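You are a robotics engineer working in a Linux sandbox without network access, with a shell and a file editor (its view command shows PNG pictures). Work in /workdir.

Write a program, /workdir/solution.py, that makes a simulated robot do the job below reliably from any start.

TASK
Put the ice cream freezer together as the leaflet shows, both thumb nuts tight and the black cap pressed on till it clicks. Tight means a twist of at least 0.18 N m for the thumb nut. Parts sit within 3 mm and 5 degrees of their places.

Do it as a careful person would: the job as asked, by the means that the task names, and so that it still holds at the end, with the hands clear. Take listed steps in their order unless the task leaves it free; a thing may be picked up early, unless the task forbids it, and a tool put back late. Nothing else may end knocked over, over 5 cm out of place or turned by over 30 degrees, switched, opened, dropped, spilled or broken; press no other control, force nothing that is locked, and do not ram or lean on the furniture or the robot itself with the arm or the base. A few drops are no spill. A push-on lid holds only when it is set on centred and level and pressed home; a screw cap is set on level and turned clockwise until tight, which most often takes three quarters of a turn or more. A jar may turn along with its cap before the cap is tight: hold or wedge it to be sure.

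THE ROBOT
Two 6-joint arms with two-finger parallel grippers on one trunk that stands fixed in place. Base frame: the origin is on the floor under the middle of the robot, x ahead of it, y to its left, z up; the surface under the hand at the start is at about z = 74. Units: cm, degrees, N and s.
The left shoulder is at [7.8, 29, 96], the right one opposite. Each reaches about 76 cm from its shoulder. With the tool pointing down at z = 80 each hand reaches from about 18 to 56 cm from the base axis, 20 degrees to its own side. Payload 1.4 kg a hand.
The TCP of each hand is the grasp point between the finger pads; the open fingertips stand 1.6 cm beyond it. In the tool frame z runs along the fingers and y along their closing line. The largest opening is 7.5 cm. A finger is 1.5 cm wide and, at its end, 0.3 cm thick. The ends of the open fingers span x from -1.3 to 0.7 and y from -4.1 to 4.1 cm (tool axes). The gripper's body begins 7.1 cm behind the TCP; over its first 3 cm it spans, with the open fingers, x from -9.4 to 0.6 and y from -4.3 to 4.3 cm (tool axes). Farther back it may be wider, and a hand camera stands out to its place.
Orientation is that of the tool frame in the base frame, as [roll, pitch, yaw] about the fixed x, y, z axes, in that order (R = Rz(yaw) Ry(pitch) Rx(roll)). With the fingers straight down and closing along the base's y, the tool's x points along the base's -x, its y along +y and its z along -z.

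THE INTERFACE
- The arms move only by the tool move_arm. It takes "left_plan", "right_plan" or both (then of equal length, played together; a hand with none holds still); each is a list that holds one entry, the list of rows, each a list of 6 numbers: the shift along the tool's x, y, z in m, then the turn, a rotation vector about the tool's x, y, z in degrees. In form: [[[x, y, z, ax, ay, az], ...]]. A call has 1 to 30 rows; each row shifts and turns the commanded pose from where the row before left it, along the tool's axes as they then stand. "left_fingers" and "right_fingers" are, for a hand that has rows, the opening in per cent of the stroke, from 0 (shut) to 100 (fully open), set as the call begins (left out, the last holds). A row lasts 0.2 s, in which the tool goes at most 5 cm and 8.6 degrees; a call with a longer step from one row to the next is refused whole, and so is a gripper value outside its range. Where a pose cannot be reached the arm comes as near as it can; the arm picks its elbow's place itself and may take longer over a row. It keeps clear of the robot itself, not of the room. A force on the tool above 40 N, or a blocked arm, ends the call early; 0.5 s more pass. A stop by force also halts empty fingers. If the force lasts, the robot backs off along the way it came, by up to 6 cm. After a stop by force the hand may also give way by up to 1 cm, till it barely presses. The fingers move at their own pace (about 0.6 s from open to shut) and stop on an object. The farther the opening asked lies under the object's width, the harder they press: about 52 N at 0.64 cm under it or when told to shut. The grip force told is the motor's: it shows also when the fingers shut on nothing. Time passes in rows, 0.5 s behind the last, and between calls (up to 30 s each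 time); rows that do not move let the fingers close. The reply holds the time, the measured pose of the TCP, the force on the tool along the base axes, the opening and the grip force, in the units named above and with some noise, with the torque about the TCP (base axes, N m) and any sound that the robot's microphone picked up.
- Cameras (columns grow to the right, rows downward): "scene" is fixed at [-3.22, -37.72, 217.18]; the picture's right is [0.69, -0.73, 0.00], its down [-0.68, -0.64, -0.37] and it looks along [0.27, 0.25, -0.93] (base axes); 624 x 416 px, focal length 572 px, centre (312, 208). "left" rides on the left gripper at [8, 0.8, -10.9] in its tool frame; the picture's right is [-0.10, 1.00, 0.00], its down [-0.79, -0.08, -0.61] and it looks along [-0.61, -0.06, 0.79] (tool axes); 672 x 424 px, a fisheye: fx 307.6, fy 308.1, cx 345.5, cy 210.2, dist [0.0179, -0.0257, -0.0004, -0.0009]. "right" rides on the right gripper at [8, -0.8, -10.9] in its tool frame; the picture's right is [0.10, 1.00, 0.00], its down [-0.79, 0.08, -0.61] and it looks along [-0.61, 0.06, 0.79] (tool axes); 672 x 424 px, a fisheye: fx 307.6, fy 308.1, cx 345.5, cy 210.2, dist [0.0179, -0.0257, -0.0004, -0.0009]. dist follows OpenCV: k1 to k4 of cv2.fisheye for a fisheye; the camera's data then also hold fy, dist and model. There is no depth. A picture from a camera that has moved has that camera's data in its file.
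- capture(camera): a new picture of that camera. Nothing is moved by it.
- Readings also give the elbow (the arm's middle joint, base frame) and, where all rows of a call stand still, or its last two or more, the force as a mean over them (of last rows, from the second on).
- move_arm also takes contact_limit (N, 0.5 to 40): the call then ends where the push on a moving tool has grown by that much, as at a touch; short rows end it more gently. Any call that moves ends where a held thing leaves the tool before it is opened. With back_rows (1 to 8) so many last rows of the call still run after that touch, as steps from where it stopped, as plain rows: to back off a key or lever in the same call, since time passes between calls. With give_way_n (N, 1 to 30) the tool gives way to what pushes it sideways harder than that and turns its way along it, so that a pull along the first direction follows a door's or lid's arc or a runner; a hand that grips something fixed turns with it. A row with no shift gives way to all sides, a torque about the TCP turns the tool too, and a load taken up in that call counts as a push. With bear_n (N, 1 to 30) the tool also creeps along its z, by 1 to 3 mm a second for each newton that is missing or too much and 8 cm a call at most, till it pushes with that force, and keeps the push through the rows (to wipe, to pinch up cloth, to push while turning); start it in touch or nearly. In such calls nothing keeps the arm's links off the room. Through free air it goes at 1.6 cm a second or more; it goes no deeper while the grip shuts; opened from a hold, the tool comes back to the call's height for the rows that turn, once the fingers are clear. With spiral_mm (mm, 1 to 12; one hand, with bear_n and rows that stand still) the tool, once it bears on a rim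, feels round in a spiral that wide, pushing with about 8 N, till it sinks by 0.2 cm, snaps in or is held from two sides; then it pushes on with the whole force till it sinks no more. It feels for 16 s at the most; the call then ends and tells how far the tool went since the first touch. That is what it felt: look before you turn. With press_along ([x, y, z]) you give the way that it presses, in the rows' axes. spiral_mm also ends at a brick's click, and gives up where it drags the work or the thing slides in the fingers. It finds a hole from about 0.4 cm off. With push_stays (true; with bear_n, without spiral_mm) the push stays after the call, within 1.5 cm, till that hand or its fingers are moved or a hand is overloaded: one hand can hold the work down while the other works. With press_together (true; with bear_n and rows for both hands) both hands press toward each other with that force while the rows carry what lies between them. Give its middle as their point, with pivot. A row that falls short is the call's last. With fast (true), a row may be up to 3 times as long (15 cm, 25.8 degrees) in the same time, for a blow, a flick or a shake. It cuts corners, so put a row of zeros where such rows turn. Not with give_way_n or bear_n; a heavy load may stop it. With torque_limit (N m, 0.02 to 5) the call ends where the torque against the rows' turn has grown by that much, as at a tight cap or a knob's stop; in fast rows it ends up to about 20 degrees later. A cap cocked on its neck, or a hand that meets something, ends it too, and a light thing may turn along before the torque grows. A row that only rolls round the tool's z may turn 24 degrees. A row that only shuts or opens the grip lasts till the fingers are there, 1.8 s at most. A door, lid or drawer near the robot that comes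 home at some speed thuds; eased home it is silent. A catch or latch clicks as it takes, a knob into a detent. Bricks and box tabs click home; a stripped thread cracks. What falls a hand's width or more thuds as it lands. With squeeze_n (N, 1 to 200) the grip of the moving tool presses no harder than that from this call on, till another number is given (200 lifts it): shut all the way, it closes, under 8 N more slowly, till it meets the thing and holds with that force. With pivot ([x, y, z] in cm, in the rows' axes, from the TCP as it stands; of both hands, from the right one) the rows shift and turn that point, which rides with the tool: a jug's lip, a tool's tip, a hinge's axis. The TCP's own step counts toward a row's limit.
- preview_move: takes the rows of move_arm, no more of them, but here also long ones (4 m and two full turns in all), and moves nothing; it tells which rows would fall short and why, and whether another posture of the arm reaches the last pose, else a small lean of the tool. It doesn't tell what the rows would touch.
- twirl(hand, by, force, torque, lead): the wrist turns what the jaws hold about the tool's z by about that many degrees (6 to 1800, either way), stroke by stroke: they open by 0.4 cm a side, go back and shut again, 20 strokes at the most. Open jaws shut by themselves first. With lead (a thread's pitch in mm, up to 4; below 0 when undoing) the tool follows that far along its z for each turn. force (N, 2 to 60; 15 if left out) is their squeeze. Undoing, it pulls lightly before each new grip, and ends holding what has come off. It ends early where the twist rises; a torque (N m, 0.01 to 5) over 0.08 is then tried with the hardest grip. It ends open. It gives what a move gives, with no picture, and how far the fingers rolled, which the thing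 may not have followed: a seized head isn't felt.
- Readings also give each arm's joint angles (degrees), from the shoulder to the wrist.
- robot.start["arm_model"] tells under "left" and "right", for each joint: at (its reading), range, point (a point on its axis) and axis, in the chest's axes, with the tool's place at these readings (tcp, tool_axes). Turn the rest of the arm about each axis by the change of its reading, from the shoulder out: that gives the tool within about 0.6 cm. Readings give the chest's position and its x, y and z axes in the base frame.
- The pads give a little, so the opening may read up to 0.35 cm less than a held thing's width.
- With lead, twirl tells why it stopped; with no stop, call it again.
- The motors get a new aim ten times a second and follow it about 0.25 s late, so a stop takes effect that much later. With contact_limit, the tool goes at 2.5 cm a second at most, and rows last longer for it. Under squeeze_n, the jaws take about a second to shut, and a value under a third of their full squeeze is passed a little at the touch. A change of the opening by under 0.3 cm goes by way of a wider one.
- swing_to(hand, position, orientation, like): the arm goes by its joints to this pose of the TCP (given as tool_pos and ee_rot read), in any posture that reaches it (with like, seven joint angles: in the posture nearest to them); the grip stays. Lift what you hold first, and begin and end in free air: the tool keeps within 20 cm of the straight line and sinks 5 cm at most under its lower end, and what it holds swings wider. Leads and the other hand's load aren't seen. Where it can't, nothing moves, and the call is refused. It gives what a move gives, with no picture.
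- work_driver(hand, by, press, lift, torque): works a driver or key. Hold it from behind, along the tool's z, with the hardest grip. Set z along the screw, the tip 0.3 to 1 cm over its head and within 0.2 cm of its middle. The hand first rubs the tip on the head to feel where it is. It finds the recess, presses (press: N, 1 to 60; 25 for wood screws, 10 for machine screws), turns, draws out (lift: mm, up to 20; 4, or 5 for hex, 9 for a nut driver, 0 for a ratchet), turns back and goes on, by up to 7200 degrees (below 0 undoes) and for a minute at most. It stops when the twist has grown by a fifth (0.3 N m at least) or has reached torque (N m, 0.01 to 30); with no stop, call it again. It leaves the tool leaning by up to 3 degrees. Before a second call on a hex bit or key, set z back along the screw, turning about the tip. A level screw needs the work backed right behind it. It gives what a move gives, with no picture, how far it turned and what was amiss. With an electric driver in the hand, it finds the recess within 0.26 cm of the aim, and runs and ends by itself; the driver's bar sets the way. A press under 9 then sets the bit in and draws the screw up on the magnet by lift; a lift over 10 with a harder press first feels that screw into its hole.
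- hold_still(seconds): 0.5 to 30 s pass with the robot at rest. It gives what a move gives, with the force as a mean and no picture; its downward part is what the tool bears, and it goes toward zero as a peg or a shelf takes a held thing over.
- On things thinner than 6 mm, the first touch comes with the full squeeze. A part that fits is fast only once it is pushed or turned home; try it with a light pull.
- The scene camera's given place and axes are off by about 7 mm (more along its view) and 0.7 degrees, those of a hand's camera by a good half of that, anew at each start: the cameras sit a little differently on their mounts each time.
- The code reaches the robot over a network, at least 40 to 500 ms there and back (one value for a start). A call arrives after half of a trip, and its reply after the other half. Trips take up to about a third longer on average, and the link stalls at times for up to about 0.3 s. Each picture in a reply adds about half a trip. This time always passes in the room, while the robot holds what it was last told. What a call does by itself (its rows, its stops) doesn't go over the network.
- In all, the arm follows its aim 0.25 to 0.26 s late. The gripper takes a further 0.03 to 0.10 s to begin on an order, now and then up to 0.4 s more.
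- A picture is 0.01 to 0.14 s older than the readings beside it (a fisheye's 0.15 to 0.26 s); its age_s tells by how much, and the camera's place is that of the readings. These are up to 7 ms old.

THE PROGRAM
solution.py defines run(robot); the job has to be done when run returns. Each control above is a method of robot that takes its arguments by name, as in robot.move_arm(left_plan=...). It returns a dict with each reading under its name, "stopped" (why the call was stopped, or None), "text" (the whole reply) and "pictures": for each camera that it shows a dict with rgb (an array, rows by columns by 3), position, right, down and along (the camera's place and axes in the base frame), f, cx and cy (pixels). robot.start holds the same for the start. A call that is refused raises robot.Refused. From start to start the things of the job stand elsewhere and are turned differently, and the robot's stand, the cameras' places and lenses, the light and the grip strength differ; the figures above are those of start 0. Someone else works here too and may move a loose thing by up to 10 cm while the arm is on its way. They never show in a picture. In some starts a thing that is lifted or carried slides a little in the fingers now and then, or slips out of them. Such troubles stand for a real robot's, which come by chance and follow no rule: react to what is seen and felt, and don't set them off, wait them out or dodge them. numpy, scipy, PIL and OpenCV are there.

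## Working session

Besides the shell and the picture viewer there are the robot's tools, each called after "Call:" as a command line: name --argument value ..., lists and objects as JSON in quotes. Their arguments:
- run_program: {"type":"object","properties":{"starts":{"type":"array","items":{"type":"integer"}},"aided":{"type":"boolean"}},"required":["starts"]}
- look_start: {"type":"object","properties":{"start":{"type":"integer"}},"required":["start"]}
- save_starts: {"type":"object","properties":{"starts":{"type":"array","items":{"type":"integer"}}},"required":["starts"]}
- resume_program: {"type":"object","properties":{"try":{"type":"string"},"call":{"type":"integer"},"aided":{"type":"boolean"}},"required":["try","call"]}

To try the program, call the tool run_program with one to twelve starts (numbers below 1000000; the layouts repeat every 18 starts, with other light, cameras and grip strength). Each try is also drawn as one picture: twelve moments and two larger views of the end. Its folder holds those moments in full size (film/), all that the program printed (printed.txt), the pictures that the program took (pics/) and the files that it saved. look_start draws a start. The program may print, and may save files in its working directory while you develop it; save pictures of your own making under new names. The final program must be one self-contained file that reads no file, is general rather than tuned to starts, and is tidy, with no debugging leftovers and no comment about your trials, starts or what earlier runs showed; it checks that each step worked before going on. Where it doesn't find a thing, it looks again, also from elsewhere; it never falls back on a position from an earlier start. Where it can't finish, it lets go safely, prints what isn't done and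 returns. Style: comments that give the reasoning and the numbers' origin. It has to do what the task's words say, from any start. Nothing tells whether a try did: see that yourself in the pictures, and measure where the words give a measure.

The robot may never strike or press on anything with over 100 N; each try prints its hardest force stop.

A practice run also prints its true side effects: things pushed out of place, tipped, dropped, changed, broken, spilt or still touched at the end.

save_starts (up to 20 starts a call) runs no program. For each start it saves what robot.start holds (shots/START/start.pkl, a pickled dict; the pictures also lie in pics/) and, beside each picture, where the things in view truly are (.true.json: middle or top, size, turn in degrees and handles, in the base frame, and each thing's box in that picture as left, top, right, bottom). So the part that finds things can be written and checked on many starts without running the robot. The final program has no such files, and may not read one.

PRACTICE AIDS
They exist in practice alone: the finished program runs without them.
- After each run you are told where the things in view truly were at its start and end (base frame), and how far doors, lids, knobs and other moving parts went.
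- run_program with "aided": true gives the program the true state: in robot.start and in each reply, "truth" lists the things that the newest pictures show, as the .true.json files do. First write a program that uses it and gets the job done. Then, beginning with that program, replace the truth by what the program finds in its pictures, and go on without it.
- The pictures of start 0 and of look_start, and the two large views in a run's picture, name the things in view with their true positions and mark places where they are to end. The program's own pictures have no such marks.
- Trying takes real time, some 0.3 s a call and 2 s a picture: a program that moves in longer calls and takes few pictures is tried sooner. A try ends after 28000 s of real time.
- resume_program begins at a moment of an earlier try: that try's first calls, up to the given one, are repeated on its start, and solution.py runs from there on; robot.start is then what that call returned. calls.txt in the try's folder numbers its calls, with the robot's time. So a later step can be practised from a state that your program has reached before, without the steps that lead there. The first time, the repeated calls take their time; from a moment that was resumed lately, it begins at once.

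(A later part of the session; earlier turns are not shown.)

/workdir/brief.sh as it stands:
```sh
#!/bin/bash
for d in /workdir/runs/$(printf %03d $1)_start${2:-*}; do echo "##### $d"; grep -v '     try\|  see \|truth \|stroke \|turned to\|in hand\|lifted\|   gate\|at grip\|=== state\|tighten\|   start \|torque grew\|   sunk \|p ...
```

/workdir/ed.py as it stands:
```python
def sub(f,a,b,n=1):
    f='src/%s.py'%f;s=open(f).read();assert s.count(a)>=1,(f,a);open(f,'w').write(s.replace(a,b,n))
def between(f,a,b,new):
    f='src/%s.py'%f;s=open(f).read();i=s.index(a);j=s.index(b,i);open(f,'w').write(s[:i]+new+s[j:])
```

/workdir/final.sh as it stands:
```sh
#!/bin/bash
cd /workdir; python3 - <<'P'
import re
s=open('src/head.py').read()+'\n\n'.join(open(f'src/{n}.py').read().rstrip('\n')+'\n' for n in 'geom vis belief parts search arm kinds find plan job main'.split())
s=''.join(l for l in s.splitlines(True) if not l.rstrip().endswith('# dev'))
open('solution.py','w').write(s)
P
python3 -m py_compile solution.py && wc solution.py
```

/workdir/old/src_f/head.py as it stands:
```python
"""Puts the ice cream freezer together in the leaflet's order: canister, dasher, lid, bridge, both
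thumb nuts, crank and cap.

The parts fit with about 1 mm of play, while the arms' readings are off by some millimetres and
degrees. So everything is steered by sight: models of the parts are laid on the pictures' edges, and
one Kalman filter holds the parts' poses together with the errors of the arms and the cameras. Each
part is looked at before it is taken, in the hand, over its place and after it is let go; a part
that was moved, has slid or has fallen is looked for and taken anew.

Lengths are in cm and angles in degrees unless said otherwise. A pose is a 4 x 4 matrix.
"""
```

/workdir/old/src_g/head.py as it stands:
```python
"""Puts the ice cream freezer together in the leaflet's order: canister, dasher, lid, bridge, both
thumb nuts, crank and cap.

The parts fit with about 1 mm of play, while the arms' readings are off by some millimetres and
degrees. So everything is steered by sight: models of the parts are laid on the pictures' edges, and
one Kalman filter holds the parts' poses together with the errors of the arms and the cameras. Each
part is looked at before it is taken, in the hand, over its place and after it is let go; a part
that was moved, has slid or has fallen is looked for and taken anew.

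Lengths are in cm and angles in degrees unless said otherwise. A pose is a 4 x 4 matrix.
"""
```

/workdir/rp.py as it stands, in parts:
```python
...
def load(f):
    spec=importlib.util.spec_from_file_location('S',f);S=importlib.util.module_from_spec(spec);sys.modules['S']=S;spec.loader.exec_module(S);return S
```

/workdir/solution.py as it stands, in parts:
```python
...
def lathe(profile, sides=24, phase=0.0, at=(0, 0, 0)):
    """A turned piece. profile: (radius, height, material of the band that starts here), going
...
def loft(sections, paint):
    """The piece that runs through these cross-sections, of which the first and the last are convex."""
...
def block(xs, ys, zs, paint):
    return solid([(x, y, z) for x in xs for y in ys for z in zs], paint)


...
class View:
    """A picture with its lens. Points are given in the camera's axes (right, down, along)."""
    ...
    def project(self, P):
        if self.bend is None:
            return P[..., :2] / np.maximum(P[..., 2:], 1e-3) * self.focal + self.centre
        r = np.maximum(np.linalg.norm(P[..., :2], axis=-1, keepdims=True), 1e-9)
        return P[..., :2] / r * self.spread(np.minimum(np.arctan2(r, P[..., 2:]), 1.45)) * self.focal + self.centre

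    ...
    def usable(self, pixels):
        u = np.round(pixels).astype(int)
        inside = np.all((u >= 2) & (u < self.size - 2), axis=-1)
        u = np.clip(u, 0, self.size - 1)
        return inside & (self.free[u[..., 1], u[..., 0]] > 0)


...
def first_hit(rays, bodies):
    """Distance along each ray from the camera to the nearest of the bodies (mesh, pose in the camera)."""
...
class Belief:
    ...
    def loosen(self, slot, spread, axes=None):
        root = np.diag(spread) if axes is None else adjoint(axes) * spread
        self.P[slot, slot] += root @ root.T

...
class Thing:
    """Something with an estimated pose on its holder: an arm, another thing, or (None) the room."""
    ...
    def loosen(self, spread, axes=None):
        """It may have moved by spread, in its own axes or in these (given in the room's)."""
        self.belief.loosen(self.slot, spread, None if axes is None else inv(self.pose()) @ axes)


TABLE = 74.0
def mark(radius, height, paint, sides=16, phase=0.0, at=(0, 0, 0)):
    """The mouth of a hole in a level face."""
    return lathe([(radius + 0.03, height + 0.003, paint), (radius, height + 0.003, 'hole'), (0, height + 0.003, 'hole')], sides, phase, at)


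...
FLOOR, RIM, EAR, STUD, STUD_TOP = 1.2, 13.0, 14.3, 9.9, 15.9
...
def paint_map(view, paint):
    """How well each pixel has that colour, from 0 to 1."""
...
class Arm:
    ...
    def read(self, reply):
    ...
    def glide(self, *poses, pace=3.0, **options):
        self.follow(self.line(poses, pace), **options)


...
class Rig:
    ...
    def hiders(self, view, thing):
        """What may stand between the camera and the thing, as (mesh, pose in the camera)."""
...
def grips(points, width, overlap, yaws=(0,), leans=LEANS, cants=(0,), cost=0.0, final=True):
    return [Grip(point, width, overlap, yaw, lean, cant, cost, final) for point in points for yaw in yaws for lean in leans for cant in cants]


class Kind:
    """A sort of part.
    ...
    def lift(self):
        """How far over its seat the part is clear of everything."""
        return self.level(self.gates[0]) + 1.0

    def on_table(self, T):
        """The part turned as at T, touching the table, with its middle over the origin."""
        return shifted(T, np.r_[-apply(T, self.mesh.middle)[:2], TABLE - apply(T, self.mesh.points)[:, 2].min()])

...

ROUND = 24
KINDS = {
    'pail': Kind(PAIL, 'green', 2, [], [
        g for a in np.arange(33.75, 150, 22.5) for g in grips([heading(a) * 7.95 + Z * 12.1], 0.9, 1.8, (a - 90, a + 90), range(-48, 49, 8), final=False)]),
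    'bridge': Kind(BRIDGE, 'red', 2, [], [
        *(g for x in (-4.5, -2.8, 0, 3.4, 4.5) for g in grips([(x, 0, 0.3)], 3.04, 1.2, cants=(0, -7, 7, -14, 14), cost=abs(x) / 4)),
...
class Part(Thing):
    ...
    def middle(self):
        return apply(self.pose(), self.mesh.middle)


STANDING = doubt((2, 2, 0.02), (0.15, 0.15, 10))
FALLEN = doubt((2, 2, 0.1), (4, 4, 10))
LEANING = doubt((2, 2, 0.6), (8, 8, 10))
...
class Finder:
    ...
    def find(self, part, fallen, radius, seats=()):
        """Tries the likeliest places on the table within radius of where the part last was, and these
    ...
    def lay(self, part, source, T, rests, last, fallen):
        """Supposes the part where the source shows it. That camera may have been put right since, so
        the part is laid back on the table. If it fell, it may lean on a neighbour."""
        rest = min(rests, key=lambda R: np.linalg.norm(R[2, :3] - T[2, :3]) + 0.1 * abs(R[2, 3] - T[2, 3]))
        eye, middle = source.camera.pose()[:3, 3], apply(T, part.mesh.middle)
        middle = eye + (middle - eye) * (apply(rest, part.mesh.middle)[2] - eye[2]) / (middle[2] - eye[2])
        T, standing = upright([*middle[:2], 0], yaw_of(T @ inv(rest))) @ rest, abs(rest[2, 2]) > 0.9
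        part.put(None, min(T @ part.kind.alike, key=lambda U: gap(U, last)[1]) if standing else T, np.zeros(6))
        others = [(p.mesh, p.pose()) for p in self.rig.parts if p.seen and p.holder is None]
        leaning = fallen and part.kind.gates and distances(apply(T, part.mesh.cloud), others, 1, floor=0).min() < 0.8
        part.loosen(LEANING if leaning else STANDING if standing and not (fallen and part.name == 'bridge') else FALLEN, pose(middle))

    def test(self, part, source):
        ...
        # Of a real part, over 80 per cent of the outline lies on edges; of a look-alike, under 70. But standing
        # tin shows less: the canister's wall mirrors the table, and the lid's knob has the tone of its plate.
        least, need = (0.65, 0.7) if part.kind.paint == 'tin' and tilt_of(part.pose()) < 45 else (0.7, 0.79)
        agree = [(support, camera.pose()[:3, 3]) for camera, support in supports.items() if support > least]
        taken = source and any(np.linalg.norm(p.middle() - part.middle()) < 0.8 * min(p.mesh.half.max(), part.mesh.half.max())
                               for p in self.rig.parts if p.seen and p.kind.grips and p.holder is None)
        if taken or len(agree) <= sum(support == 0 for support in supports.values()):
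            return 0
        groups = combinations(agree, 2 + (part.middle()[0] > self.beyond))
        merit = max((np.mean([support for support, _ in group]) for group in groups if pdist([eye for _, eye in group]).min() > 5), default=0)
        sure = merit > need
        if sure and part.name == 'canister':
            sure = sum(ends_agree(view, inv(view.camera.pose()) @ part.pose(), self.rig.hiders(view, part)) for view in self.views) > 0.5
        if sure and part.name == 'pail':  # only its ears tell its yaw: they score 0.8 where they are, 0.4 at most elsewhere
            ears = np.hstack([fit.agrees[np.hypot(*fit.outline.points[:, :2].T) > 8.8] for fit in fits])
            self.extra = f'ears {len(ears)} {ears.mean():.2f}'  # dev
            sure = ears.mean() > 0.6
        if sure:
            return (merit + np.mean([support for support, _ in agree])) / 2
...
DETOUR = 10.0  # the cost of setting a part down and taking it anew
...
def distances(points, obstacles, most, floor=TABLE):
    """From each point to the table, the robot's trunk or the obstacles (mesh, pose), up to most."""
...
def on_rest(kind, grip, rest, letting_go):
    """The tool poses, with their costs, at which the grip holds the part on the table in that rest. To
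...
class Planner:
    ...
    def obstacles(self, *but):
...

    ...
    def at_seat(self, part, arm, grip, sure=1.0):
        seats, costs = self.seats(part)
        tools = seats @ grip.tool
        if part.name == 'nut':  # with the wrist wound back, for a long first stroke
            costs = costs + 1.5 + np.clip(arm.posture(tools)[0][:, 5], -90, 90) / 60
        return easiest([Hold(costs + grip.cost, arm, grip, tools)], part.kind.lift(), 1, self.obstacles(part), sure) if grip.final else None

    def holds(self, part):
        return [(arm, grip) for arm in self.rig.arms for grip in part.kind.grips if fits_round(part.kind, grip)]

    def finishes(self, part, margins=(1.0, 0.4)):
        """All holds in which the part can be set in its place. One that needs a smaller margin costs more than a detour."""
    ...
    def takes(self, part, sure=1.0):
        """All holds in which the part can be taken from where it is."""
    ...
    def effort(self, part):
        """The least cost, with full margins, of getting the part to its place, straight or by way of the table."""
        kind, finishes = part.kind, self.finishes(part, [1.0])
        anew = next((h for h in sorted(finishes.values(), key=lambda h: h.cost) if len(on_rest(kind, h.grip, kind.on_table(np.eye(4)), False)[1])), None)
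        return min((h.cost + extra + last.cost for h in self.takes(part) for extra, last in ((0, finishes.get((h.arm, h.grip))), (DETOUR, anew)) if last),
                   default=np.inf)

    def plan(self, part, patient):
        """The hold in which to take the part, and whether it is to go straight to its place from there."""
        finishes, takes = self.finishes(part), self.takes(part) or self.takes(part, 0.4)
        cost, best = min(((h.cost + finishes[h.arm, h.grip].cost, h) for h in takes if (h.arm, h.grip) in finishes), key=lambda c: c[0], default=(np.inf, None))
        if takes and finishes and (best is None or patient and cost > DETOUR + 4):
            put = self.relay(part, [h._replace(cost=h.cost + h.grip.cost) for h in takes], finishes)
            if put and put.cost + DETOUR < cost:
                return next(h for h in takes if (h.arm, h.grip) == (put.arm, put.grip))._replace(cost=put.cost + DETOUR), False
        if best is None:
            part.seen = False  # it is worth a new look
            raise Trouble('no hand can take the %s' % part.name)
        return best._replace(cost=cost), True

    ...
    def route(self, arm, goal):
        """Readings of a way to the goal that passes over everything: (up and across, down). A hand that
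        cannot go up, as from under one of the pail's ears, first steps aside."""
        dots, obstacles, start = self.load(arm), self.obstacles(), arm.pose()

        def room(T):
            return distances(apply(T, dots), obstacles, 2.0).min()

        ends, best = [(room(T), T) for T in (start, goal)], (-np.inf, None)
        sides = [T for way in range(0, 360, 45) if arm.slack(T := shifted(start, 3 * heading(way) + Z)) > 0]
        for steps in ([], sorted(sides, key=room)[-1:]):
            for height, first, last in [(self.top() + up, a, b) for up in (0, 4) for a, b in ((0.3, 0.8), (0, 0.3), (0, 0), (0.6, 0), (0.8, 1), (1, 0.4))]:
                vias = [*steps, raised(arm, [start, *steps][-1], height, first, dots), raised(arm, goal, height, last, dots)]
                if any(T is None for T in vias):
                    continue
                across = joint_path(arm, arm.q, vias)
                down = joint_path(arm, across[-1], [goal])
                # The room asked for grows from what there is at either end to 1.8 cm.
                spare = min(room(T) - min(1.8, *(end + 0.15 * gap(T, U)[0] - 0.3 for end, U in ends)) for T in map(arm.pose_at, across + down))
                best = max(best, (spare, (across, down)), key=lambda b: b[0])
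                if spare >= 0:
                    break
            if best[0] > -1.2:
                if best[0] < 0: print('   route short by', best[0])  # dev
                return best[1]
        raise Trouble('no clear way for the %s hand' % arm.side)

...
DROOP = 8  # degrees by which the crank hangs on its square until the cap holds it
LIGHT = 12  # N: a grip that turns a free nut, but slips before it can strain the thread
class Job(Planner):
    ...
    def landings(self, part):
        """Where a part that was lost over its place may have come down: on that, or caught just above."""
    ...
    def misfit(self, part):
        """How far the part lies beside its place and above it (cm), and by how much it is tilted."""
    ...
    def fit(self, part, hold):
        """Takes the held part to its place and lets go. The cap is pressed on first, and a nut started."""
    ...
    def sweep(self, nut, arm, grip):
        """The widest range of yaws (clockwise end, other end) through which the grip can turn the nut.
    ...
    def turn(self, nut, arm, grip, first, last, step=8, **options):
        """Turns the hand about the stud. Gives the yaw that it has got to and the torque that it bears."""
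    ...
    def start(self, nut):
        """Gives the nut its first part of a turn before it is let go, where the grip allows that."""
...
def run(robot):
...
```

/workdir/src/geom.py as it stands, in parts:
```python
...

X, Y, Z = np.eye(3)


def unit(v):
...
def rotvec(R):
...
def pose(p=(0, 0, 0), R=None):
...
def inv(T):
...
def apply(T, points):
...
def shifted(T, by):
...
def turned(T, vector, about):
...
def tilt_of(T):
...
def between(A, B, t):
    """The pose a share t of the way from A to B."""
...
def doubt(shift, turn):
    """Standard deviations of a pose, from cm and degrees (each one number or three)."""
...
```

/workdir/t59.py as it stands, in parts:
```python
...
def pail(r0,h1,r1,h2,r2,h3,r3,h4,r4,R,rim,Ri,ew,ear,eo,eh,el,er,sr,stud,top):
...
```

```bash
cd /workdir; ./brief.sh 39 | cut -c1-220; for s in 38 39 40 41 42 43; do grep -a tighten runs/039_start$s/dbg.txt | awk '{printf "%s ", $4}'; echo; done; python3 t67.py 039
```

```text
##### /workdir/runs/039_start38
  survey 0 missing ['crank']
  survey 1 missing []
PICK canister left cost 0.1 lean 8 | FIT canister cost 0.1 lean 8  | rel[0.110.0.17]True | 
PICK dasher left cost 0.4 lean 12 | FIT dasher cost 0.1 lean 12  | rel[0.14-0.0.06] | 
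PICK lid left cost 0.1 lean 8 | the lid is not where it was
  survey 0 missing ['lid']
  survey 1 missing []
PICK lid left cost 0.2 lean 8 | FIT lid cost 0.0 lean 8  | rel[0.11-0.020.05] | 
PICK bridge right cost 3.7 lean 40 | FIT bridge cost 1.1 lean 40  |      wiggled from 1.6335268913113872 to 0.9922802751180164
     wiggled from 0.9831041872272799 to 0.13229069389567982
rel[0.020.060.07]True | 
PICK nut left cost 1.0 lean 0 | FIT nut cost 0.9 lean 0  | rel[0.020.640.17]True | 
SCREW left 0 195.0 365.0   | PICK nut left cost 2.0 lean 24 | FIT nut cost 1.6 lean 24  | rel[0.050.530.45]True | 
SCREW left 24 230.0 380.0   | PICK crank right cost 5.6 lean 40 | FIT crank cost 4.2 lean 40  | rel[0.2-0.041.06] | 
PICK cap left cost 1.5 lean 36 | FIT cap cost 0.7 lean 36  | rel[0.090.080.49]True | 
DONE [('canister', True), ('dasher', True), ('lid', True), ('bridge', True), ('nut', np.True_), ('nut', np.True_), ('crank', True), ('cap', True)]
##### /workdir/runs/039_start39
  survey 0 missing []
PICK canister left cost 0.5 lean 20 | FIT canister cost 0.6 lean 20  | rel[0.140.010.32]True | 
PICK dasher right cost 0.7 lean 24 | FIT dasher cost 0.3 lean 24  | rel[0.12-0.040.12] | 
PICK lid left cost 0.6 lean 16 | FIT lid cost 0.6 lean 16  | rel[0.140.070.06]True | 
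PICK bridge right cost 2.0 lean 24 | FIT bridge cost 0.7 lean 24  |      wiggled from 0.9800242043101086 to 0.09201437330539974
rel[0.070.030.37]True | 
PICK nut right cost 1.1 lean 8 | FIT nut cost 1.0 lean 8  | rel[0.020.570.24]True | 
SCREW right 8 200.0 370.0   | PICK nut left cost 1.2 lean 12 | FIT nut cost 1.2 lean 12  | rel[0.060.630.47]True | 
SCREW left 24 160.0 310.0   | PICK crank left cost 1.2 lean 24 | FIT crank cost 0.5 lean 24  | rel[0.040.177.47]True | 
PICK cap left cost 1.0 lean 28 | FIT cap cost 0.5 lean 28  | rel[0.060.081.5] | 
DONE [('canister', True), ('dasher', True), ('lid', True), ('bridge', True), ('nut', np.True_), ('nut', np.True_), ('crank', True), ('cap', True)]
##### /workdir/runs/039_start40
  survey 0 missing ['cap']
  survey 1 missing []
PICK canister left cost 0.8 lean 24 | FIT canister cost 0.3 lean 24  | rel[0.10.010.09]True | 
PICK dasher left cost 0.4 lean 16 | FIT dasher cost 0.2 lean 16  | rel[0.170.0.09]True | 
PICK lid left cost 0.1 lean 8 | FIT lid cost 0.0 lean 8  | rel[0.230.010.09]True | 
PICK bridge right cost 4.4 lean 40 | FIT bridge cost 1.5 lean 40  |      wiggled from 0.9782286087996219 to 0.9821542711914439
     wiggled from 0.9851526308623129 to 0.9802498732320224
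rel[0.050.010.6] | 
PICK nut left cost 2.9 lean 16 | FIT nut cost 1.8 lean 17  | rel[0.060.512.34]True | 
SCREW left 8 165.0 335.0   | MAKE WAY [-3.58 -2.16  0.  ]
PICK pail left cost 0.1 lean 0 | slid left # 332 true [37.79  8.67 86.89] err [2.93 1.74 0.06] [ 1.91 -4.3   0.44] F [13.2  3.1 -0.1] [-0.38  0.55 -0.01] w 0.86 50.2
slid left # 333 true [35.88  7.33 86.84] err [1.02 0.4  0.01] [ 3.03 -6.71  1.86] F [15.   4.2 -3.3] [-0.28  0.37  0.1 ] w 0.86 50.0
slid left # 334 true [34.68  6.6  86.82] err [-0.18 -0.33 -0.01] [ 3.08 -6.98  0.96] F [13.5  0.9 -3.2] [0.07 0.38 0.02] w 0.86 50.2
PICK nut left cost 3.7 lean 40 | FIT nut cost 2.3 lean 39  | rel[0.030.590.23]True | 
SCREW left 24 140.0 300.0   | PICK crank right cost 14.0 lean 40 | SET DOWN crank [ 36.1   -7.67  74.    -0.     0.   112.5 ] cost 2.0 lean 39
PICK crank left cost 0.9 lean 8 | FIT crank cost 0.8 lean 8  | rel[0.140.217.95]True | 
PICK cap right cost 1.0 lean 28 | FIT cap cost 0.6 lean 28  |      wiggled from 1.019775365653988 to 0.4459976684730158
rel[0.150.150.45]True | 
DONE [('canister', True), ('dasher', True), ('lid', True), ('bridge', True), ('nut', np.True_), ('nut', np.True_), ('crank', True), ('cap', True)]
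##### /workdir/runs/039_start41
  survey 0 missing []
PICK canister left cost 0.0 lean 4 | FIT canister cost 0.0 lean 4  | rel[0.140.020.11]True | 
PICK dasher left cost 0.7 lean 24 | FIT dasher cost 0.3 lean 25  | rel[0.17-0.010.26] | 
PICK lid left cost 1.2 lean 32 | FIT lid cost 0.6 lean 32  | rel[0.070.040.09]True | 
PICK bridge left cost 2.5 lean 40 | FIT bridge cost 1.0 lean 40  |      wiggled from 0.9719002655481823 to 0.11395739820265405
rel[0.040.070.16]True | 
PICK nut left cost 1.0 lean 0 | FIT nut cost 0.9 lean 0  | rel[0.010.650.43]True | 
SCREW left 0 235.0 405.0   | PICK nut left cost 1.0 lean 0 | FIT nut cost 1.0 lean 0  | rel[0.020.630.45]True | 
SCREW left 8 245.0 415.0   | PICK crank right cost 11.5 lean 0 | SET DOWN crank [ 27.     2.89  74.    -0.     0.   -90.  ] cost 1.2 lean 0
PICK crank left cost 0.7 lean 0 | FIT crank cost 0.5 lean 1  |      wiggled from 0.2447929091885186 to 0.2664960747375602
     wiggled from 2.348590259473255 to 1.7448347974554537
rel[0.160.288.45]True | 
PICK cap left cost 0.1 lean 8 | FIT cap cost 0.0 lean 8  |    press 12 [ 0.13 -0.23  0.53] F [ 1.5  0.7 15.3] snap
rel[0.2-0.140.97] | 
DONE [('canister', True), ('dasher', True), ('lid', True), ('bridge', True), ('nut', np.True_), ('nut', np.True_), ('crank', True), ('cap', True)]
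##### /workdir/runs/039_start42
  survey 0 missing ['dasher']
  survey 1 missing []
PICK canister left cost 0.1 lean 8 | FIT canister cost 0.0 lean 8  | rel[0.150.020.15]True | 
PICK dasher left cost 0.6 lean 20 | FIT dasher cost 0.4 lean 21  | rel[0.05-0.0.09] | 
PICK lid left cost 0.0 lean 0 | FIT lid cost 0.0 lean 0  | rel[0.040.020.07]True | 
PICK bridge right cost 5.2 lean 40 | FIT bridge cost 2.4 lean 40  | rel[0.10.020.47]True | 
PICK nut left cost 1.0 lean 8 | FIT nut cost 1.0 lean 9  | rel[0.060.550.28]True | 
SCREW left 8 135.0 305.0   | PICK nut left cost 3.0 lean 32 | FIT nut cost 1.9 lean 32  | rel[0.050.620.42]True | 
SCREW left 0 165.0 335.0   | PICK crank left cost 0.9 lean 8 | FIT crank cost 0.1 lean 8  |    route short by -0.045303918415578126
rel[0.10.187.33]True | 
PICK cap left cost 1.7 lean 4 | FIT cap cost 0.7 lean 4  |    route short by -0.018403491383303106
   press 12 [ 0.04 -0.15  0.47] F [ 1.4 -1.3 13.4] snap
rel[0.-0.010.45] | 
DONE [('canister', True), ('dasher', True), ('lid', True), ('bridge', True), ('nut', np.True_), ('nut', np.True_), ('crank', True), ('cap', True)]
##### /workdir/runs/039_start43
  survey 0 missing ['dasher', 'canister']
  survey 1 missing ['canister']
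  survey 2 missing []
PICK canister left cost 1.8 lean 40 | FIT canister cost 0.9 lean 39  | rel[0.140.020.06]True | 
PICK dasher left cost 0.6 lean 20 | FIT dasher cost 0.2 lean 20  | rel[0.26-0.010.05] | 
PICK lid left cost 0.3 lean 16 | FIT lid cost 0.2 lean 16  | rel[0.230.020.02]True | 
PICK bridge right cost 11.4 lean 16 | FIT bridge cost 8.9 lean 16  |    # 150 move_arm stopped in row 8 (right hand): the held thing left the tool; the commanded pose is now the measured one {'stopped in row 8 (right han
the bridge left the fingers
  survey 0 missing []
PICK bridge right cost 5.6 lean 27 | FIT bridge cost 3.6 lean 25  |      wiggled from 1.794125316093595 to 1.818813353444579
     wiggled from 1.8234302169776804 to 1.3727265204481505
     wiggled from 0.9435534215779704 to 0.16939582122102692
rel[0.37-0.032.03] | 
PICK nut right cost 1.4 lean 16 | FIT nut cost 1.2 lean 15  | rel[0.010.550.02]True | 
SCREW left 0 215.0 385.0   | PICK nut right cost 3.1 lean 36 | FIT nut cost 2.6 lean 36  | rel[0.0.60.17]True | 
SCREW left 48 260.0 370.0   | PICK crank left cost 2.0 lean 24 | FIT crank cost 7.1 lean 24  | rel[0.160.071.8] | 
PICK cap right cost 0.7 lean 24 | FIT cap cost 0.4 lean 24  |      wiggled from 0.9774021911269877 to 0.3651040248192068
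rel[0.150.110.57]True | 
DONE [('canister', True), ('dasher', True), ('lid', True), ('bridge', True), ('nut', np.True_), ('nut', np.True_), ('crank', True), ('cap', True)]
0.17 0.19 0.28 0.30 0.39 0.47 0.16 0.26 0.30 0.38 
0.23 0.32 0.37 0.21 0.26 0.31 0.39 
0.23 0.23 0.30 0.43 0.48 0.26 0.35 0.35 
0.17 0.26 0.31 0.32 0.17 0.18 0.31 0.36 
0.15 -0.01 0.21 0.33 0.39 0.16 0.25 0.31 0.37 
0.22 0.27 0.32 0.44 0.11 0.20 0.22 0.31 0.30 
039_start38 519 lid @518 t0 z85.8 r0.1 | bridge @518 t0 z88.3 r0.1 | crank @518 t1 z89.1 r3.1 | cap @518 t0 z90.5 r0.2
039_start39 482 lid @481 t0 z85.8 r0.0 | bridge @481 t0 z88.3 r0.1 | crank @481 t3 z89.0 r3.0 | cap @481 t0 z90.5 r0.0
039_start40 540 lid @539 t0 z85.8 r0.1 | bridge @539 t0 z88.3 r0.1 | crank @539 t2 z89.0 r2.8 | cap @539 t0 z90.5 r0.2
039_start41 509 lid @508 t0 z85.8 r0.1 | bridge @508 t0 z88.3 r0.1 | crank @508 t3 z89.0 r3.0 | cap @508 t0 z90.5 r0.1
039_start42 473 lid @472 t0 z85.8 r0.0 | bridge @472 t0 z88.3 r0.0 | crank @472 t3 z89.0 r3.0 | cap @472 t0 z90.5 r0.1
039_start43 560 lid @559 t0 z85.8 r0.0 | bridge @559 t0 z88.3 r0.1 | crank @559 t1 z89.1 r2.9 | cap @559 t0 z90.5 r0.1
```

```bash
cd /workdir && rm -rf old/src_h && cp -r src old/src_h && ./final.sh && cp solution.py /tmp/final_before.py && awk 'length>132 && !/# dev$/ {print FILENAME":"FNR": "$0}' src/{geom,vis,belief,parts,search,arm,kinds,find,plan,job,main}.py
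```

```text
  2082  14852 112214 solution.py
src/vis.py:212:         merit = (mid >= left) * (mid > right) * (left > 0) * (right > 0) * np.sqrt(np.minimum(contrast, 0.25)) * np.exp(-(steps / reach) ** 2)
src/vis.py:217:         before, at, after = (sample(view.tone, self.pixels + self.normals * (offset[:, None] + s)).mean(axis=1) for s in (-1.5, 0, 1.5))
src/vis.py:233:         view.maps[spread] = np.array([cv2.GaussianBlur(cv2.dilate(m.astype(np.float32), disc), (0, 0), 0.4 + 0.6 * spread) for m in maps])
src/parts.py:6:     return lathe([(radius + 0.03, height + 0.003, paint), (radius, height + 0.003, 'hole'), (0, height + 0.003, 'hole')], sides, phase, at)
src/parts.py:20:              lathe([(0.28, EAR, 'tin'), (0.28, 15.82, 'tin'), (0.2, STUD_TOP, 'tin'), (0, STUD_TOP, 'tin')], 12, at=(STUD, 0, 0))], 2))
src/parts.py:21: CANISTER = Mesh(lathe([(0, 0, 'mirror'), (4, 0, 'mirror'), (4, 11.19, 'mirror'), (3.7, 11.19, 'tin'), (3.7, 0.4, 'tin'), (0, 0.4, 'tin')], 40))
src/parts.py:36:     block((-1.1, 1.1), (-1.1, 1.1), (0, 1.2), 'red'), mark(0.555, 1.2, 'red', 4, 45), block((1.1, 6.7), (-0.67, 0.67), (0, 0.58), 'red'),
src/parts.py:37:     lathe([(0.57, 0.58, 'wood'), (0.83, 2, 'wood'), (1.085, 3.35, 'wood'), (0.95, 4.6, 'wood'), (0.78, 4.9, 'wood'), (0, 4.9, 'wood')], 20, at=(5.79, 0, 0)))
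src/parts.py:38: NUT = Mesh(lathe([(0, 0, 'hole'), (0.36, 0, 'brass'), (0.78, 0, 'brass'), (0.78, 0.4, 'brass'), (1.4, 0.4, 'brass'), (1.4, 1.5, 'brass'),
src/parts.py:40: CAP = Mesh(lathe([(0, 0, 'black'), (0.94, 0, 'black'), (0.935, 1.1, 'black'), (0.85, 1.5, 'black'), (0.42, 1.78, 'black'), (0, 1.8, 'black')]))
src/parts.py:45:     sections = ((-7.2, 0.3, 2.42, -9.2, 1), (-5.4, 0.3, 2.42, -6.4, 1), (-1.42, 0.08, 0.75, -2.9, 0.65), (tip, 0, 0.27, -0.58, 0.27))
src/parts.py:46:     return [loft([[(x, side * (width / 2 + y), z) for x, y in ((0.655, inner), (0.655, outer), (back, back_outer), (back, inner))[::side]]
src/search.py:7: REACH = np.stack(np.meshgrid(np.arange(17, 80), np.arange(-52, 72), TABLE), axis=-1)[:, :, 0]  # the table within the arms' reach, by cm
src/search.py:67:                 colours = np.hstack([sample(key if paint == kind.paint else paint_map(view, paint), view.project(skin[shown & (paints == paint)] + moves))
src/search.py:92:         shown = (unit(ring) @ T[:3, 2] * outward < -0.2) & view.usable(pixels) & (first_hit(unit(ring), others) > np.linalg.norm(ring, axis=1))
src/arm.py:26:         self.reading = pose(reply[side + '_tool_pos'], Rotation.from_euler('xyz', reply[side + '_ee_rot'], degrees=True).as_matrix())
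src/arm.py:108:             rows = [[float(v) for v in (*step[:3, 3] / 100, *rotvec(step))] for step in (inv(A) @ B for A, B in zip(some, some[1:]))]
src/arm.py:167:         self.scene = Thing(self.belief, 'scene camera', None, None, View(robot.start['pictures']['scene']).pose, doubt((0.7, 0.7, 1.5), 0.7))
src/kinds.py:28:     return [Grip(point, width, overlap, yaw, lean, cant, cost, final) for point in points for yaw in yaws for lean in leans for cant in cants]
src/kinds.py:69:         g for a in np.arange(33.75, 150, 22.5) for g in grips([heading(a) * 7.95 + Z * 12.1], 0.9, 1.8, (a - 90, a + 90), range(-48, 49, 8), final=False)]),
src/kinds.py:71:         *(g for x in (-4.5, -2.8, 0, 3.4, 4.5) for g in grips([(x, 0, 0.3)], 3.04, 1.2, cants=(0, -7, 7, -14, 14), cost=abs(x) / 4)),
src/kinds.py:77:         *(g for side in (-1, 1) for g in grips([(-1.4 * side, 0, 5.2)], 7.4, 0.4, leans=side * np.arange(58, 123, 8), cost=2, final=False))],
src/kinds.py:79:     'lid': Kind(LID, 'tin', ROUND, [], grips([(0, 0, 1.72)], 3.2, 1.2), FLOOR + 11.2 - 0.6, [('dasher', 15.8, 0.1), ('canister', 11.2, 0.08)]),
src/kinds.py:91:     'cap': Kind(CAP, 'black', ROUND, [X], grips([(0, 0, 0.9)], 1.9, 1.2, leans=range(-136, 137, 4)), 16.45, [('dasher', 15.8, 0.06)]),
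src/find.py:61:         part.loosen(LEANING if leaning else STANDING if standing and not (fallen and part.name == 'bridge') else FALLEN, pose(middle))
src/find.py:84:         merit = max((np.mean([support for support, _ in group]) for group in groups if pdist([eye for _, eye in group]).min() > 5), default=0)
src/find.py:87:             sure = sum(ends_agree(view, inv(view.camera.pose()) @ part.pose(), self.rig.hiders(view, part)) for view in self.views) > 0.5
src/plan.py:53:     cost = (np.maximum(0, 12 - slack) / 6) ** 2 + ((q[..., 4] - 90) / 40) ** 2 + (q[..., 5] / 90) ** 2 + (np.maximum(0, 55 - q[..., 2]) / 20) ** 2
src/plan.py:62:     costs = [(cost, hold, T) for hold in choices for cost, T in zip(hold.cost + strain(hold.arm, hold.tool, lift, 3 * sure), hold.tool) if cost < np.inf]
src/plan.py:155:         return easiest([Hold(costs + grip.cost, arm, grip, tools)], part.kind.lift(), 1, self.obstacles(part), sure) if grip.final else None
src/plan.py:172:         return [hold for arm, grip in self.holds(part) if (hold := easiest([Hold(0, arm, grip, poses @ grip.tool)], lift, 2, others, sure))]
src/plan.py:177:         anew = next((h for h in sorted(finishes.values(), key=lambda h: h.cost) if len(on_rest(kind, h.grip, kind.on_table(np.eye(4)), False)[1])), None)
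src/plan.py:178:         return min((h.cost + extra + last.cost for h in self.takes(part) for extra, last in ((0, finishes.get((h.arm, h.grip))), (DETOUR, anew)) if last),
src/plan.py:184:         cost, best = min(((h.cost + finishes[h.arm, h.grip].cost, h) for h in takes if (h.arm, h.grip) in finishes), key=lambda c: c[0], default=(np.inf, None))
src/plan.py:202:         room = np.min([distances(np.insert(points.reshape(-1, 2), 2, TABLE + height, axis=1), others, 6, floor=0).reshape(len(places), -1)
src/plan.py:213:             rightings = [Hold(DETOUR * (stage + 0.5) + costs.min(), arm, grip, None) for lower in rests if round(tilt_of(lower) / 90) == stage - 1
src/plan.py:216:             legs = [[hold._replace(cost=hold.cost + costs, tool=tools) for hold in holds for tools, costs in [on_rest(kind, hold.grip, rest, letting_go)] if len(tools)]
src/plan.py:221:             bounds = [np.min([np.full(len(places), most), *((h.cost + strain(h.arm, places[:, None] @ h.tool, 4)).min(axis=1) for h in leg)], axis=0)
src/plan.py:240:             clear = np.linalg.norm(by) > 1.5 and all(distances(apply(shifted(here, by * t), pail.mesh.cloud), loose, 2, floor=0).min() > 1.5 for t in (0.3, 0.65, 1))
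src/plan.py:275:             for height, first, last in [(self.top() + up, a, b) for up in (0, 4) for a, b in ((0.3, 0.8), (0, 0.3), (0, 0), (0.6, 0), (0.8, 1), (1, 0.4))]:
src/plan.py:282:                 spare = min(room(T) - min(1.8, *(end + 0.15 * gap(T, U)[0] - 0.3 for end, U in ends)) for T in map(arm.pose_at, across + down))
src/job.py:50:                     finder.find(part, not fresh or turn > 5, np.inf if fresh or turn > near else 24, [] if fresh else self.landings(part))
src/job.py:55:             hunches = [(score, point) for score, part, point in finder.hunches if not part.seen and all(np.linalg.norm(point - p) > 4 for p in asked)]
src/job.py:77:         for part in sorted(dict.fromkeys((*landmarks, *parts)), key=lambda p: p.holder is not arm):  # what is held may hide the others
src/job.py:116:             axes, sizes = pose(part.grip.point, part.local[:3, :3].T), [doubt((k, 0.1 * k, k), (3 * k, 10 * k, 5 * k)) for k in (0.15, 0.6)]
src/job.py:249:         rest = min((R @ S for R in kind.rests for S in kind.alike), key=lambda R: np.linalg.norm(R[2, :3] - T[2, :3]) + 0.1 * abs(R[2, 3] - T[2, 3]))
src/job.py:313:         arm.glide(*(turned(U, rock * np.sin(np.radians(24 * i)), U[:3, 3]) @ inv(part.local) for i, U in enumerate(poses)), free=False)
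src/job.py:366:         if not self.lower(part, home) and (self.misfit(part)[1] > kind.lift() - 1.3 or self.misfit(part)[0] > 0.6):  # let go, it would fall
src/job.py:380:         return part.seen and part.holder is self.pail and aside < 0.5 + 0.3 * droops and -0.4 < height < above + 0.3 * droops and tilt < 5 + DROOP * droops
src/job.py:429:         free = [s > 13 and abs(angle - 90) < 50 and hand_room(T, grip.width + 1, obstacles) > 0.7 for T, s, angle in zip(tools, slack, q[:, 4])] * 2
src/job.py:465:         sweeps = {(arm, grip): self.sweep(nut, arm, grip) for arm in self.rig.arms for grip in nut.kind.grips if grip.final and grip.lean in range(0, 57, 8)}
src/job.py:493:                 yaw, torque = self.turn(nut, arm, grip, high, low, free=False, squeeze_n=LIGHT, **{'torque_limit': 0.12} if heights[-1] < 0.3 else {})
```

```bash
cd /workdir && cat > /tmp/e3.py <<'E'
from ed import *
def top(f,text):
    s=open(f'src/{f}.py').read();open(f'src/{f}.py','w').write(f'# ---- {text} '.ljust(100,'-')+'\n\n'+s)
# vis
sub('vis','''        merit = (mid >= left) * (mid > right) * (left > 0) * (right > 0) * np.sqrt(np.minimum(contrast, 0.25)) * np.exp(-(steps / reach) ** 2)
''','''        peak = (mid >= left) * (mid > right) * (left > 0) * (right > 0)
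        merit = peak * np.sqrt(np.minimum(contrast, 0.25)) * np.exp(-(steps / reach) ** 2)
''')
sub('vis','''(offset[:, None] + s)).mean(axis=1) for s in (-1.5, 0, 1.5))''','''(offset[:, None] + s)).mean(axis=1)
                             for s in (-1.5, 0, 1.5))''')
sub('vis','''(0, 0), 0.4 + 0.6 * spread) for m in maps])''','''(0, 0), 0.4 + 0.6 * spread)
                                      for m in maps])''')
# parts
sub('parts','''    return lathe([(radius + 0.03, height + 0.003, paint), (radius, height + 0.003, 'hole'), (0, height + 0.003, 'hole')], sides, phase, at)''',
'''    z = height + 0.003
    return lathe([(radius + 0.03, z, paint), (radius, z, 'hole'), (0, z, 'hole')], sides, phase, at)''')
sub('parts','''(0.2, STUD_TOP, 'tin'), (0, STUD_TOP, 'tin')], 12, at=(STUD, 0, 0))], 2))''','''(0.2, STUD_TOP, 'tin'), (0, STUD_TOP, 'tin')],
                   12, at=(STUD, 0, 0))], 2))''')
sub('parts','''(4, 11.19, 'mirror'), (3.7, 11.19, 'tin'),''','''(4, 11.19, 'mirror'),
                       (3.7, 11.19, 'tin'),''')
sub('parts','''mark(0.555, 1.2, 'red', 4, 45), block(''','''mark(0.555, 1.2, 'red', 4, 45),
    block(''')
sub('parts','''(0.78, 4.9, 'wood'), (0, 4.9, 'wood')], 20,''','''(0.78, 4.9, 'wood'),
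           (0, 4.9, 'wood')], 20,''')
sub('parts','''(1.4, 0.4, 'brass'), (1.4, 1.5, 'brass'),
                  (0.32''','''(1.4, 0.4, 'brass'),
                  (1.4, 1.5, 'brass'), (0.32''')
sub('parts','''(0.85, 1.5, 'black'), (0.42''','''(0.85, 1.5, 'black'),
                  (0.42''')
between('parts','    sections = ((-7.2','PALM =','''    # At each z: the inner and the outer face, then the x of the back and the outer face there.
    sections = ((-7.2, 0.3, 2.42, -9.2, 1), (-5.4, 0.3, 2.42, -6.4, 1), (-1.42, 0.08, 0.75, -2.9, 0.65),
                (tip, 0, 0.27, -0.58, 0.27))
    rims = [(z, ((0.655, inner), (0.655, outer), (back, back_outer), (back, inner)))
            for z, inner, outer, back, back_outer in sections]
    return [loft([[(x, side * (width / 2 + y), z) for x, y in rim[::side]] for z, rim in rims], 'black') for side in (-1, 1)]


''')
# search
sub('search','''REACH = np.stack(np.meshgrid(np.arange(17, 80), np.arange(-52, 72), TABLE), axis=-1)[:, :, 0]  # the table within the arms' reach, by cm''',
'''# The table within the arms' reach, by cm.
REACH = np.stack(np.meshgrid(np.arange(17, 80), np.arange(-52, 72), TABLE), axis=-1)[:, :, 0]''')
sub('search','''paint_map(view, paint), view.project(skin[shown & (paints == paint)] + moves))''','''paint_map(view, paint),
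                                            view.project(skin[shown & (paints == paint)] + moves))''')
sub('search','''        shown = (unit(ring) @ T[:3, 2] * outward < -0.2) & view.usable(pixels) & (first_hit(unit(ring), others) > np.linalg.norm(ring, axis=1))
''','''        shown = (unit(ring) @ T[:3, 2] * outward < -0.2) & view.usable(pixels)
        shown &= first_hit(unit(ring), others) > np.linalg.norm(ring, axis=1)
''')
# arm
sub('arm','''        self.reading = pose(reply[side + '_tool_pos'], Rotation.from_euler('xyz', reply[side + '_ee_rot'], degrees=True).as_matrix())
''','''        axes = Rotation.from_euler('xyz', reply[side + '_ee_rot'], degrees=True).as_matrix()
        self.reading = pose(reply[side + '_tool_pos'], axes)
''')
sub('arm','''            rows = [[float(v) for v in (*step[:3, 3] / 100, *rotvec(step))] for step in (inv(A) @ B for A, B in zip(some, some[1:]))]
''','''            steps = [inv(A) @ B for A, B in zip(some, some[1:])]
            rows = [[float(v) for v in (*step[:3, 3] / 100, *rotvec(step))] for step in steps]
''')
sub('arm','''        self.scene = Thing(self.belief, 'scene camera', None, None, View(robot.start['pictures']['scene']).pose, doubt((0.7, 0.7, 1.5), 0.7))
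''','''        told = View(robot.start['pictures']['scene']).pose  # off by about 0.7 cm, more along its view, and 0.7 degrees
        self.scene = Thing(self.belief, 'scene camera', None, None, told, doubt((0.7, 0.7, 1.5), 0.7))
''')
# kinds
sub('kinds','''cant, cost, final) for point in points for yaw in yaws for lean in leans for cant in cants]''','''cant, cost, final)
            for point, yaw, lean, cant in product(points, yaws, leans, cants)]''')
sub('kinds','''        g for a in np.arange(33.75, 150, 22.5) for g in''','''        g for a in np.arange(33.75, 150, 22.5)  # the middles of the staves away from the ears
        for g in''')
sub('kinds','''        *(g for x in (-4.5, -2.8, 0, 3.4, 4.5) for g in''','''        *(g for x in (-4.5, -2.8, 0, 3.4, 4.5)
          for g in''')
sub('kinds','''    'bridge': Kind(''','''    # On its wooden rest the fingers can reach past its underside. On the bare table only the shallow grips fit.
    'bridge': Kind(''')
sub('kinds','''        *(g for side in (-1, 1) for g in grips([(-1.4''','''        *(g for side in (-1, 1)
          for g in grips([(-1.4''')
sub('kinds','''3.2, 1.2), FLOOR + 11.2 - 0.6,''','''3.2, 1.2),
                FLOOR + 11.2 - 0.6,''')
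sub('kinds','''leans=range(-136, 137, 4)), 16.45,''','''leans=range(-136, 137, 4)),
                16.45,''')
# find
sub('find','''        part.loosen(LEANING if leaning else STANDING if standing and not (fallen and part.name == 'bridge') else FALLEN, pose(middle))
''','''        level = standing and not (fallen and part.name == 'bridge')
        part.loosen(LEANING if leaning else STANDING if level else FALLEN, pose(middle))
''')
sub('find','''        groups = combinations(agree, 2 + (part.middle()[0] > self.beyond))
        merit = max((np.mean([support for support, _ in group]) for group in groups if pdist([eye for _, eye in group]).min() > 5), default=0)
''','''        groups = [group for group in combinations(agree, 2 + (part.middle()[0] > self.beyond))
                  if pdist([eye for _, eye in group]).min() > 5]
        merit = max((np.mean([support for support, _ in group]) for group in groups), default=0)
''')
sub('find','''self.rig.hiders(view, part)) for view in self.views) > 0.5''','''self.rig.hiders(view, part))
                       for view in self.views) > 0.5''')
# plan
sub('plan','''    cost = (np.maximum(0, 12 - slack) / 6) ** 2 + ((q[..., 4] - 90) / 40) ** 2 + (q[..., 5] / 90) ** 2 + (np.maximum(0, 55 - q[..., 2]) / 20) ** 2
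''','''    # Steering is best far from the joints' limits, with the wrist near its middle and the elbow well bent.
    cost = ((np.maximum(0, 12 - slack) / 6) ** 2 + ((q[..., 4] - 90) / 40) ** 2 + (q[..., 5] / 90) ** 2
            + (np.maximum(0, 55 - q[..., 2]) / 20) ** 2)
''')
sub('plan','''for hold in choices for cost, T in zip(''','''for hold in choices
             for cost, T in zip(''')
sub('plan','''        seats, costs = self.seats(part)
        tools = seats @ grip.tool
''','''        """The easiest way to hold the part in its place in this grip, or None."""
        if not grip.final:
            return None
        seats, costs = self.seats(part)
        tools = seats @ grip.tool
''')
sub('plan','''self.obstacles(part), sure) if grip.final else None''','''self.obstacles(part), sure)''')
sub('plan','''        return [hold for arm, grip in self.holds(part) if (hold''','''        return [hold for arm, grip in self.holds(part)
                if (hold''')
between('plan','        kind, finishes = part.kind, self.finishes(part, [1.0])','    def plan(self','''        finishes, standing = self.finishes(part, [1.0]), part.kind.on_table(np.eye(4))
        by_cost = sorted(finishes.values(), key=lambda h: h.cost)
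        anew = next((h for h in by_cost if len(on_rest(part.kind, h.grip, standing, False)[1])), None)
        return min((h.cost + extra + last.cost for h in self.takes(part)
                    for extra, last in ((0, finishes.get((h.arm, h.grip))), (DETOUR, anew)) if last), default=np.inf)

''')
sub('plan','''        cost, best = min(((h.cost + finishes[h.arm, h.grip].cost, h) for h in takes if (h.arm, h.grip) in finishes), key=lambda c: c[0], default=(np.inf, None))
''','''        straight = [(h.cost + finishes[h.arm, h.grip].cost, h) for h in takes if (h.arm, h.grip) in finishes]
        cost, best = min(straight, key=lambda c: c[0], default=(np.inf, None))
''')
sub('plan','''        room = np.min([distances(np.insert(points.reshape(-1, 2), 2, TABLE + height, axis=1), others, 6, floor=0).reshape(len(places), -1)
                       for height in (1, 13)], axis=(0, 2))
''','''        layers = [np.insert(points.reshape(-1, 2), 2, TABLE + height, axis=1) for height in (1, 13)]
        room = np.min([distances(layer, others, 6, floor=0).reshape(len(places), -1) for layer in layers], axis=(0, 2))
''')
sub('plan','''arm, grip, None) for lower in rests if round(tilt_of(lower) / 90) == stage - 1
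''','''arm, grip, None)
                         for lower in rests if round(tilt_of(lower) / 90) == stage - 1
''')
sub('plan','''for hold in holds for tools, costs in''','''for hold in holds
                     for tools, costs in''')
sub('plan','''            bounds = [np.min([np.full(len(places), most), *((h.cost''','''            bounds = [np.min([np.full(len(places), most),
                              *((h.cost''')
sub('plan','''            clear = np.linalg.norm(by) > 1.5 and all(distances(apply(shifted(here, by * t), pail.mesh.cloud), loose, 2, floor=0).min() > 1.5 for t in (0.3, 0.65, 1))
''','''            swept = np.vstack([apply(shifted(here, by * t), pail.mesh.cloud) for t in (0.3, 0.65, 1)])
            clear = np.linalg.norm(by) > 1.5 and distances(swept, loose, 2, floor=0).min() > 1.5
''')
sub('plan','''        for steps in ([], sorted(sides, key=room)[-1:]):
            for height, first, last in [(self.top() + up, a, b) for up in (0, 4) for a, b in ((0.3, 0.8), (0, 0.3), (0, 0), (0.6, 0), (0.8, 1), (1, 0.4))]:
''','''        blends = ((0.3, 0.8), (0, 0.3), (0, 0), (0.6, 0), (0.8, 1), (1, 0.4))  # for the way up and the way down
        for steps in ([], sorted(sides, key=room)[-1:]):
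            for height, (first, last) in product((self.top(), self.top() + 4), blends):
''')
sub('plan','''for end, U in ends)) for T in map(''','''for end, U in ends))
                            for T in map(''')
# job
sub('job','''                    finder.find(part, not fresh or turn > 5, np.inf if fresh or turn > near else 24, [] if fresh else self.landings(part))
''','''                    # A lost part is first sought near its last place: it is moved by 10 cm at most, or rolls a little.
                    radius = np.inf if fresh or turn > near else 24
                    finder.find(part, not fresh or turn > 5, radius, [] if fresh else self.landings(part))
''')
sub('job','''in finder.hunches if not part.seen and''','''in finder.hunches
                       if not part.seen and''')
sub('job','''        for part in sorted(dict.fromkeys((*landmarks, *parts)), key=lambda p: p.holder is not arm):  # what is held may hide the others
''','''        # What is held comes first, as it may hide the others.
        for part in sorted(dict.fromkeys((*landmarks, *parts)), key=lambda p: p.holder is not arm):
''')
sub('job','''            axes, sizes = pose(part.grip.point, part.local[:3, :3].T), [doubt((k, 0.1 * k, k), (3 * k, 10 * k, 5 * k)) for k in (0.15, 0.6)]
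''','''            axes = pose(part.grip.point, part.local[:3, :3].T)
            sizes = [doubt((k, 0.1 * k, k), (3 * k, 10 * k, 5 * k)) for k in (0.15, 0.6)]
''')
sub('job','''        rest = min((R @ S for R in kind.rests for S in kind.alike), key=lambda R: np.linalg.norm(R[2, :3] - T[2, :3]) + 0.1 * abs(R[2, 3] - T[2, 3]))
''','''        rest = nearest_rest([R @ S for R in kind.rests for S in kind.alike], T)
''')
sub('find','''        rest = min(rests, key=lambda R: np.linalg.norm(R[2, :3] - T[2, :3]) + 0.1 * abs(R[2, 3] - T[2, 3]))
''','''        rest = nearest_rest(rests, T)
''')
sub('kinds','''ROUND = 24
''','''def nearest_rest(rests, T):
    """The rest that has the same side up as the pose T, and then the same height."""
    return min(rests, key=lambda R: np.linalg.norm(R[2, :3] - T[2, :3]) + 0.1 * abs(R[2, 3] - T[2, 3]))


ROUND = 24  # yaws that are tried of a round part
''')
sub('job','''        arm.glide(*(turned(U, rock * np.sin(np.radians(24 * i)), U[:3, 3]) @ inv(part.local) for i, U in enumerate(poses)), free=False)
''','''        poses = [turned(U, rock * np.sin(np.radians(24 * i)), U[:3, 3]) for i, U in enumerate(poses)]
        arm.glide(*(U @ inv(part.local) for U in poses), free=False)
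''')
sub('job','''        if not self.lower(part, home) and (self.misfit(part)[1] > kind.lift() - 1.3 or self.misfit(part)[0] > 0.6):  # let go, it would fall
''','''        # A part that has not gone all the way is only let go where it is far enough on not to fall off.
        if not self.lower(part, home) and (self.misfit(part)[1] > kind.lift() - 1.3 or self.misfit(part)[0] > 0.6):
''')
sub('job','''        return part.seen and part.holder is self.pail and aside < 0.5 + 0.3 * droops and -0.4 < height < above + 0.3 * droops and tilt < 5 + DROOP * droops
''','''        sits = aside < 0.5 + 0.3 * droops and -0.4 < height < above + 0.3 * droops and tilt < 5 + DROOP * droops
        return part.seen and part.holder is self.pail and sits
''')
sub('job','''obstacles) > 0.7 for T, s, angle in''','''obstacles) > 0.7
                for T, s, angle in''')
sub('job','''self.sweep(nut, arm, grip) for arm in self.rig.arms for grip in nut.kind.grips if''','''self.sweep(nut, arm, grip)
                  for arm in self.rig.arms for grip in nut.kind.grips if''')
sub('job','''                yaw, torque = self.turn(nut, arm, grip, high, low, free=False, squeeze_n=LIGHT, **{'torque_limit': 0.12} if heights[-1] < 0.3 else {})
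''','''                limit = {'torque_limit': 0.12} if heights[-1] < 0.3 else {}
                yaw, torque = self.turn(nut, arm, grip, high, low, free=False, squeeze_n=LIGHT, **limit)
''')
s=open('src/geom.py').read().replace('X, Y, Z = np.eye(3)','# ---- Poses and the arms\' kinematics '.ljust(100,'-')+'\n\nX, Y, Z = np.eye(3)');open('src/geom.py','w').write(s)
for f,t in dict(vis='Meshes, and laying them on pictures',belief='The filter',parts='Shapes of the parts and of the hand',search='Searching one picture for a part',arm='The arms and the cameras',kinds='How each part is held and where it goes',find='Finding parts from several pictures',plan='Choosing holds and ways',job='The job').items(): top(f,t)
for f in ('vis','belief'):
    s=open(f'src/{f}.py').read().replace('-\n\n','-\n\n\n',1);open(f'src/{f}.py','w').write(s)
E
PYTHONPATH=. python3 /tmp/e3.py && ./final.sh && awk 'length>132' solution.py; cat t53.py rp.py
```

```text
  2163  15155 115094 solution.py
from rp import load
S=load('solution.py');import sys,os,time
os.chdir('/tmp');R=S.Replay(int(sys.argv[1]),int(sys.argv[2]));t=time.time()
try: S.main(R,int(sys.argv[2]))
except SystemExit as e: print(e,time.time()-t)
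"""replay: python3 rp.py FILE RUN START  (runs main on the log, dropping to a hook at the end)"""
import sys,os,importlib.util,traceback
def load(f):
    spec=importlib.util.spec_from_file_location('S',f);S=importlib.util.module_from_spec(spec);sys.modules['S']=S;spec.loader.exec_module(S);return S
```

```bash
cd /workdir && cp solution.py /tmp/final_a.py && cat > t69.py <<'E'
# strict replay of the final build on a log: t69.py FILE RUN START
import os;os.environ['OMP_NUM_THREADS']=os.environ['OPENBLAS_NUM_THREADS']='1'
import sys,pickle,cv2,numpy as np,time
from rp import load
S=load(sys.argv[1])
L=pickle.load(open(f'/workdir/runs/{int(sys.argv[2]):03d}_start{sys.argv[3]}/log.pkl','rb'))
def dec(r):
    r={k:v for k,v in r.items() if k!='truth'}
    if r.get('pictures'): r['pictures']={c:dict(p,rgb=cv2.imdecode(p['rgb'],1)) for c,p in r['pictures'].items()}
    return r
class R:
    class Refused(Exception): pass
    start=dec(L[0][2]);n=0;worst=0
    def __getattr__(s,name):
        def f(**kw):
            s.n+=1;n,k,r=L[s.n]
            assert n==name and set(k)==set(kw),(s.n,n,name,k.keys(),kw.keys())
            for a in k:
                if a!='camera':
                    assert np.shape(k[a])==np.shape(kw[a]),(s.n,a)
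                    s.worst=max(s.worst,np.abs(np.array(k[a])-kw[a]).max())
            if isinstance(r,str): raise s.Refused(r)
            return dec(r)
        return f
r=R();t=time.time()
try: S.run(r)
finally: print('calls',r.n,'of',len(L)-1,'worst diff',r.worst,f'{time.time()-t:.0f}s')
E
(python3 t69.py /tmp/final_a.py 39 40 & python3 t69.py /tmp/final_a.py 39 43; wait) 2>&1 | tail -20
```

```text
The freezer is put together.
calls 539 of 539 worst diff 0 75s
the bridge left the fingers
The freezer is put together.
calls 559 of 559 worst diff 0 81s
```

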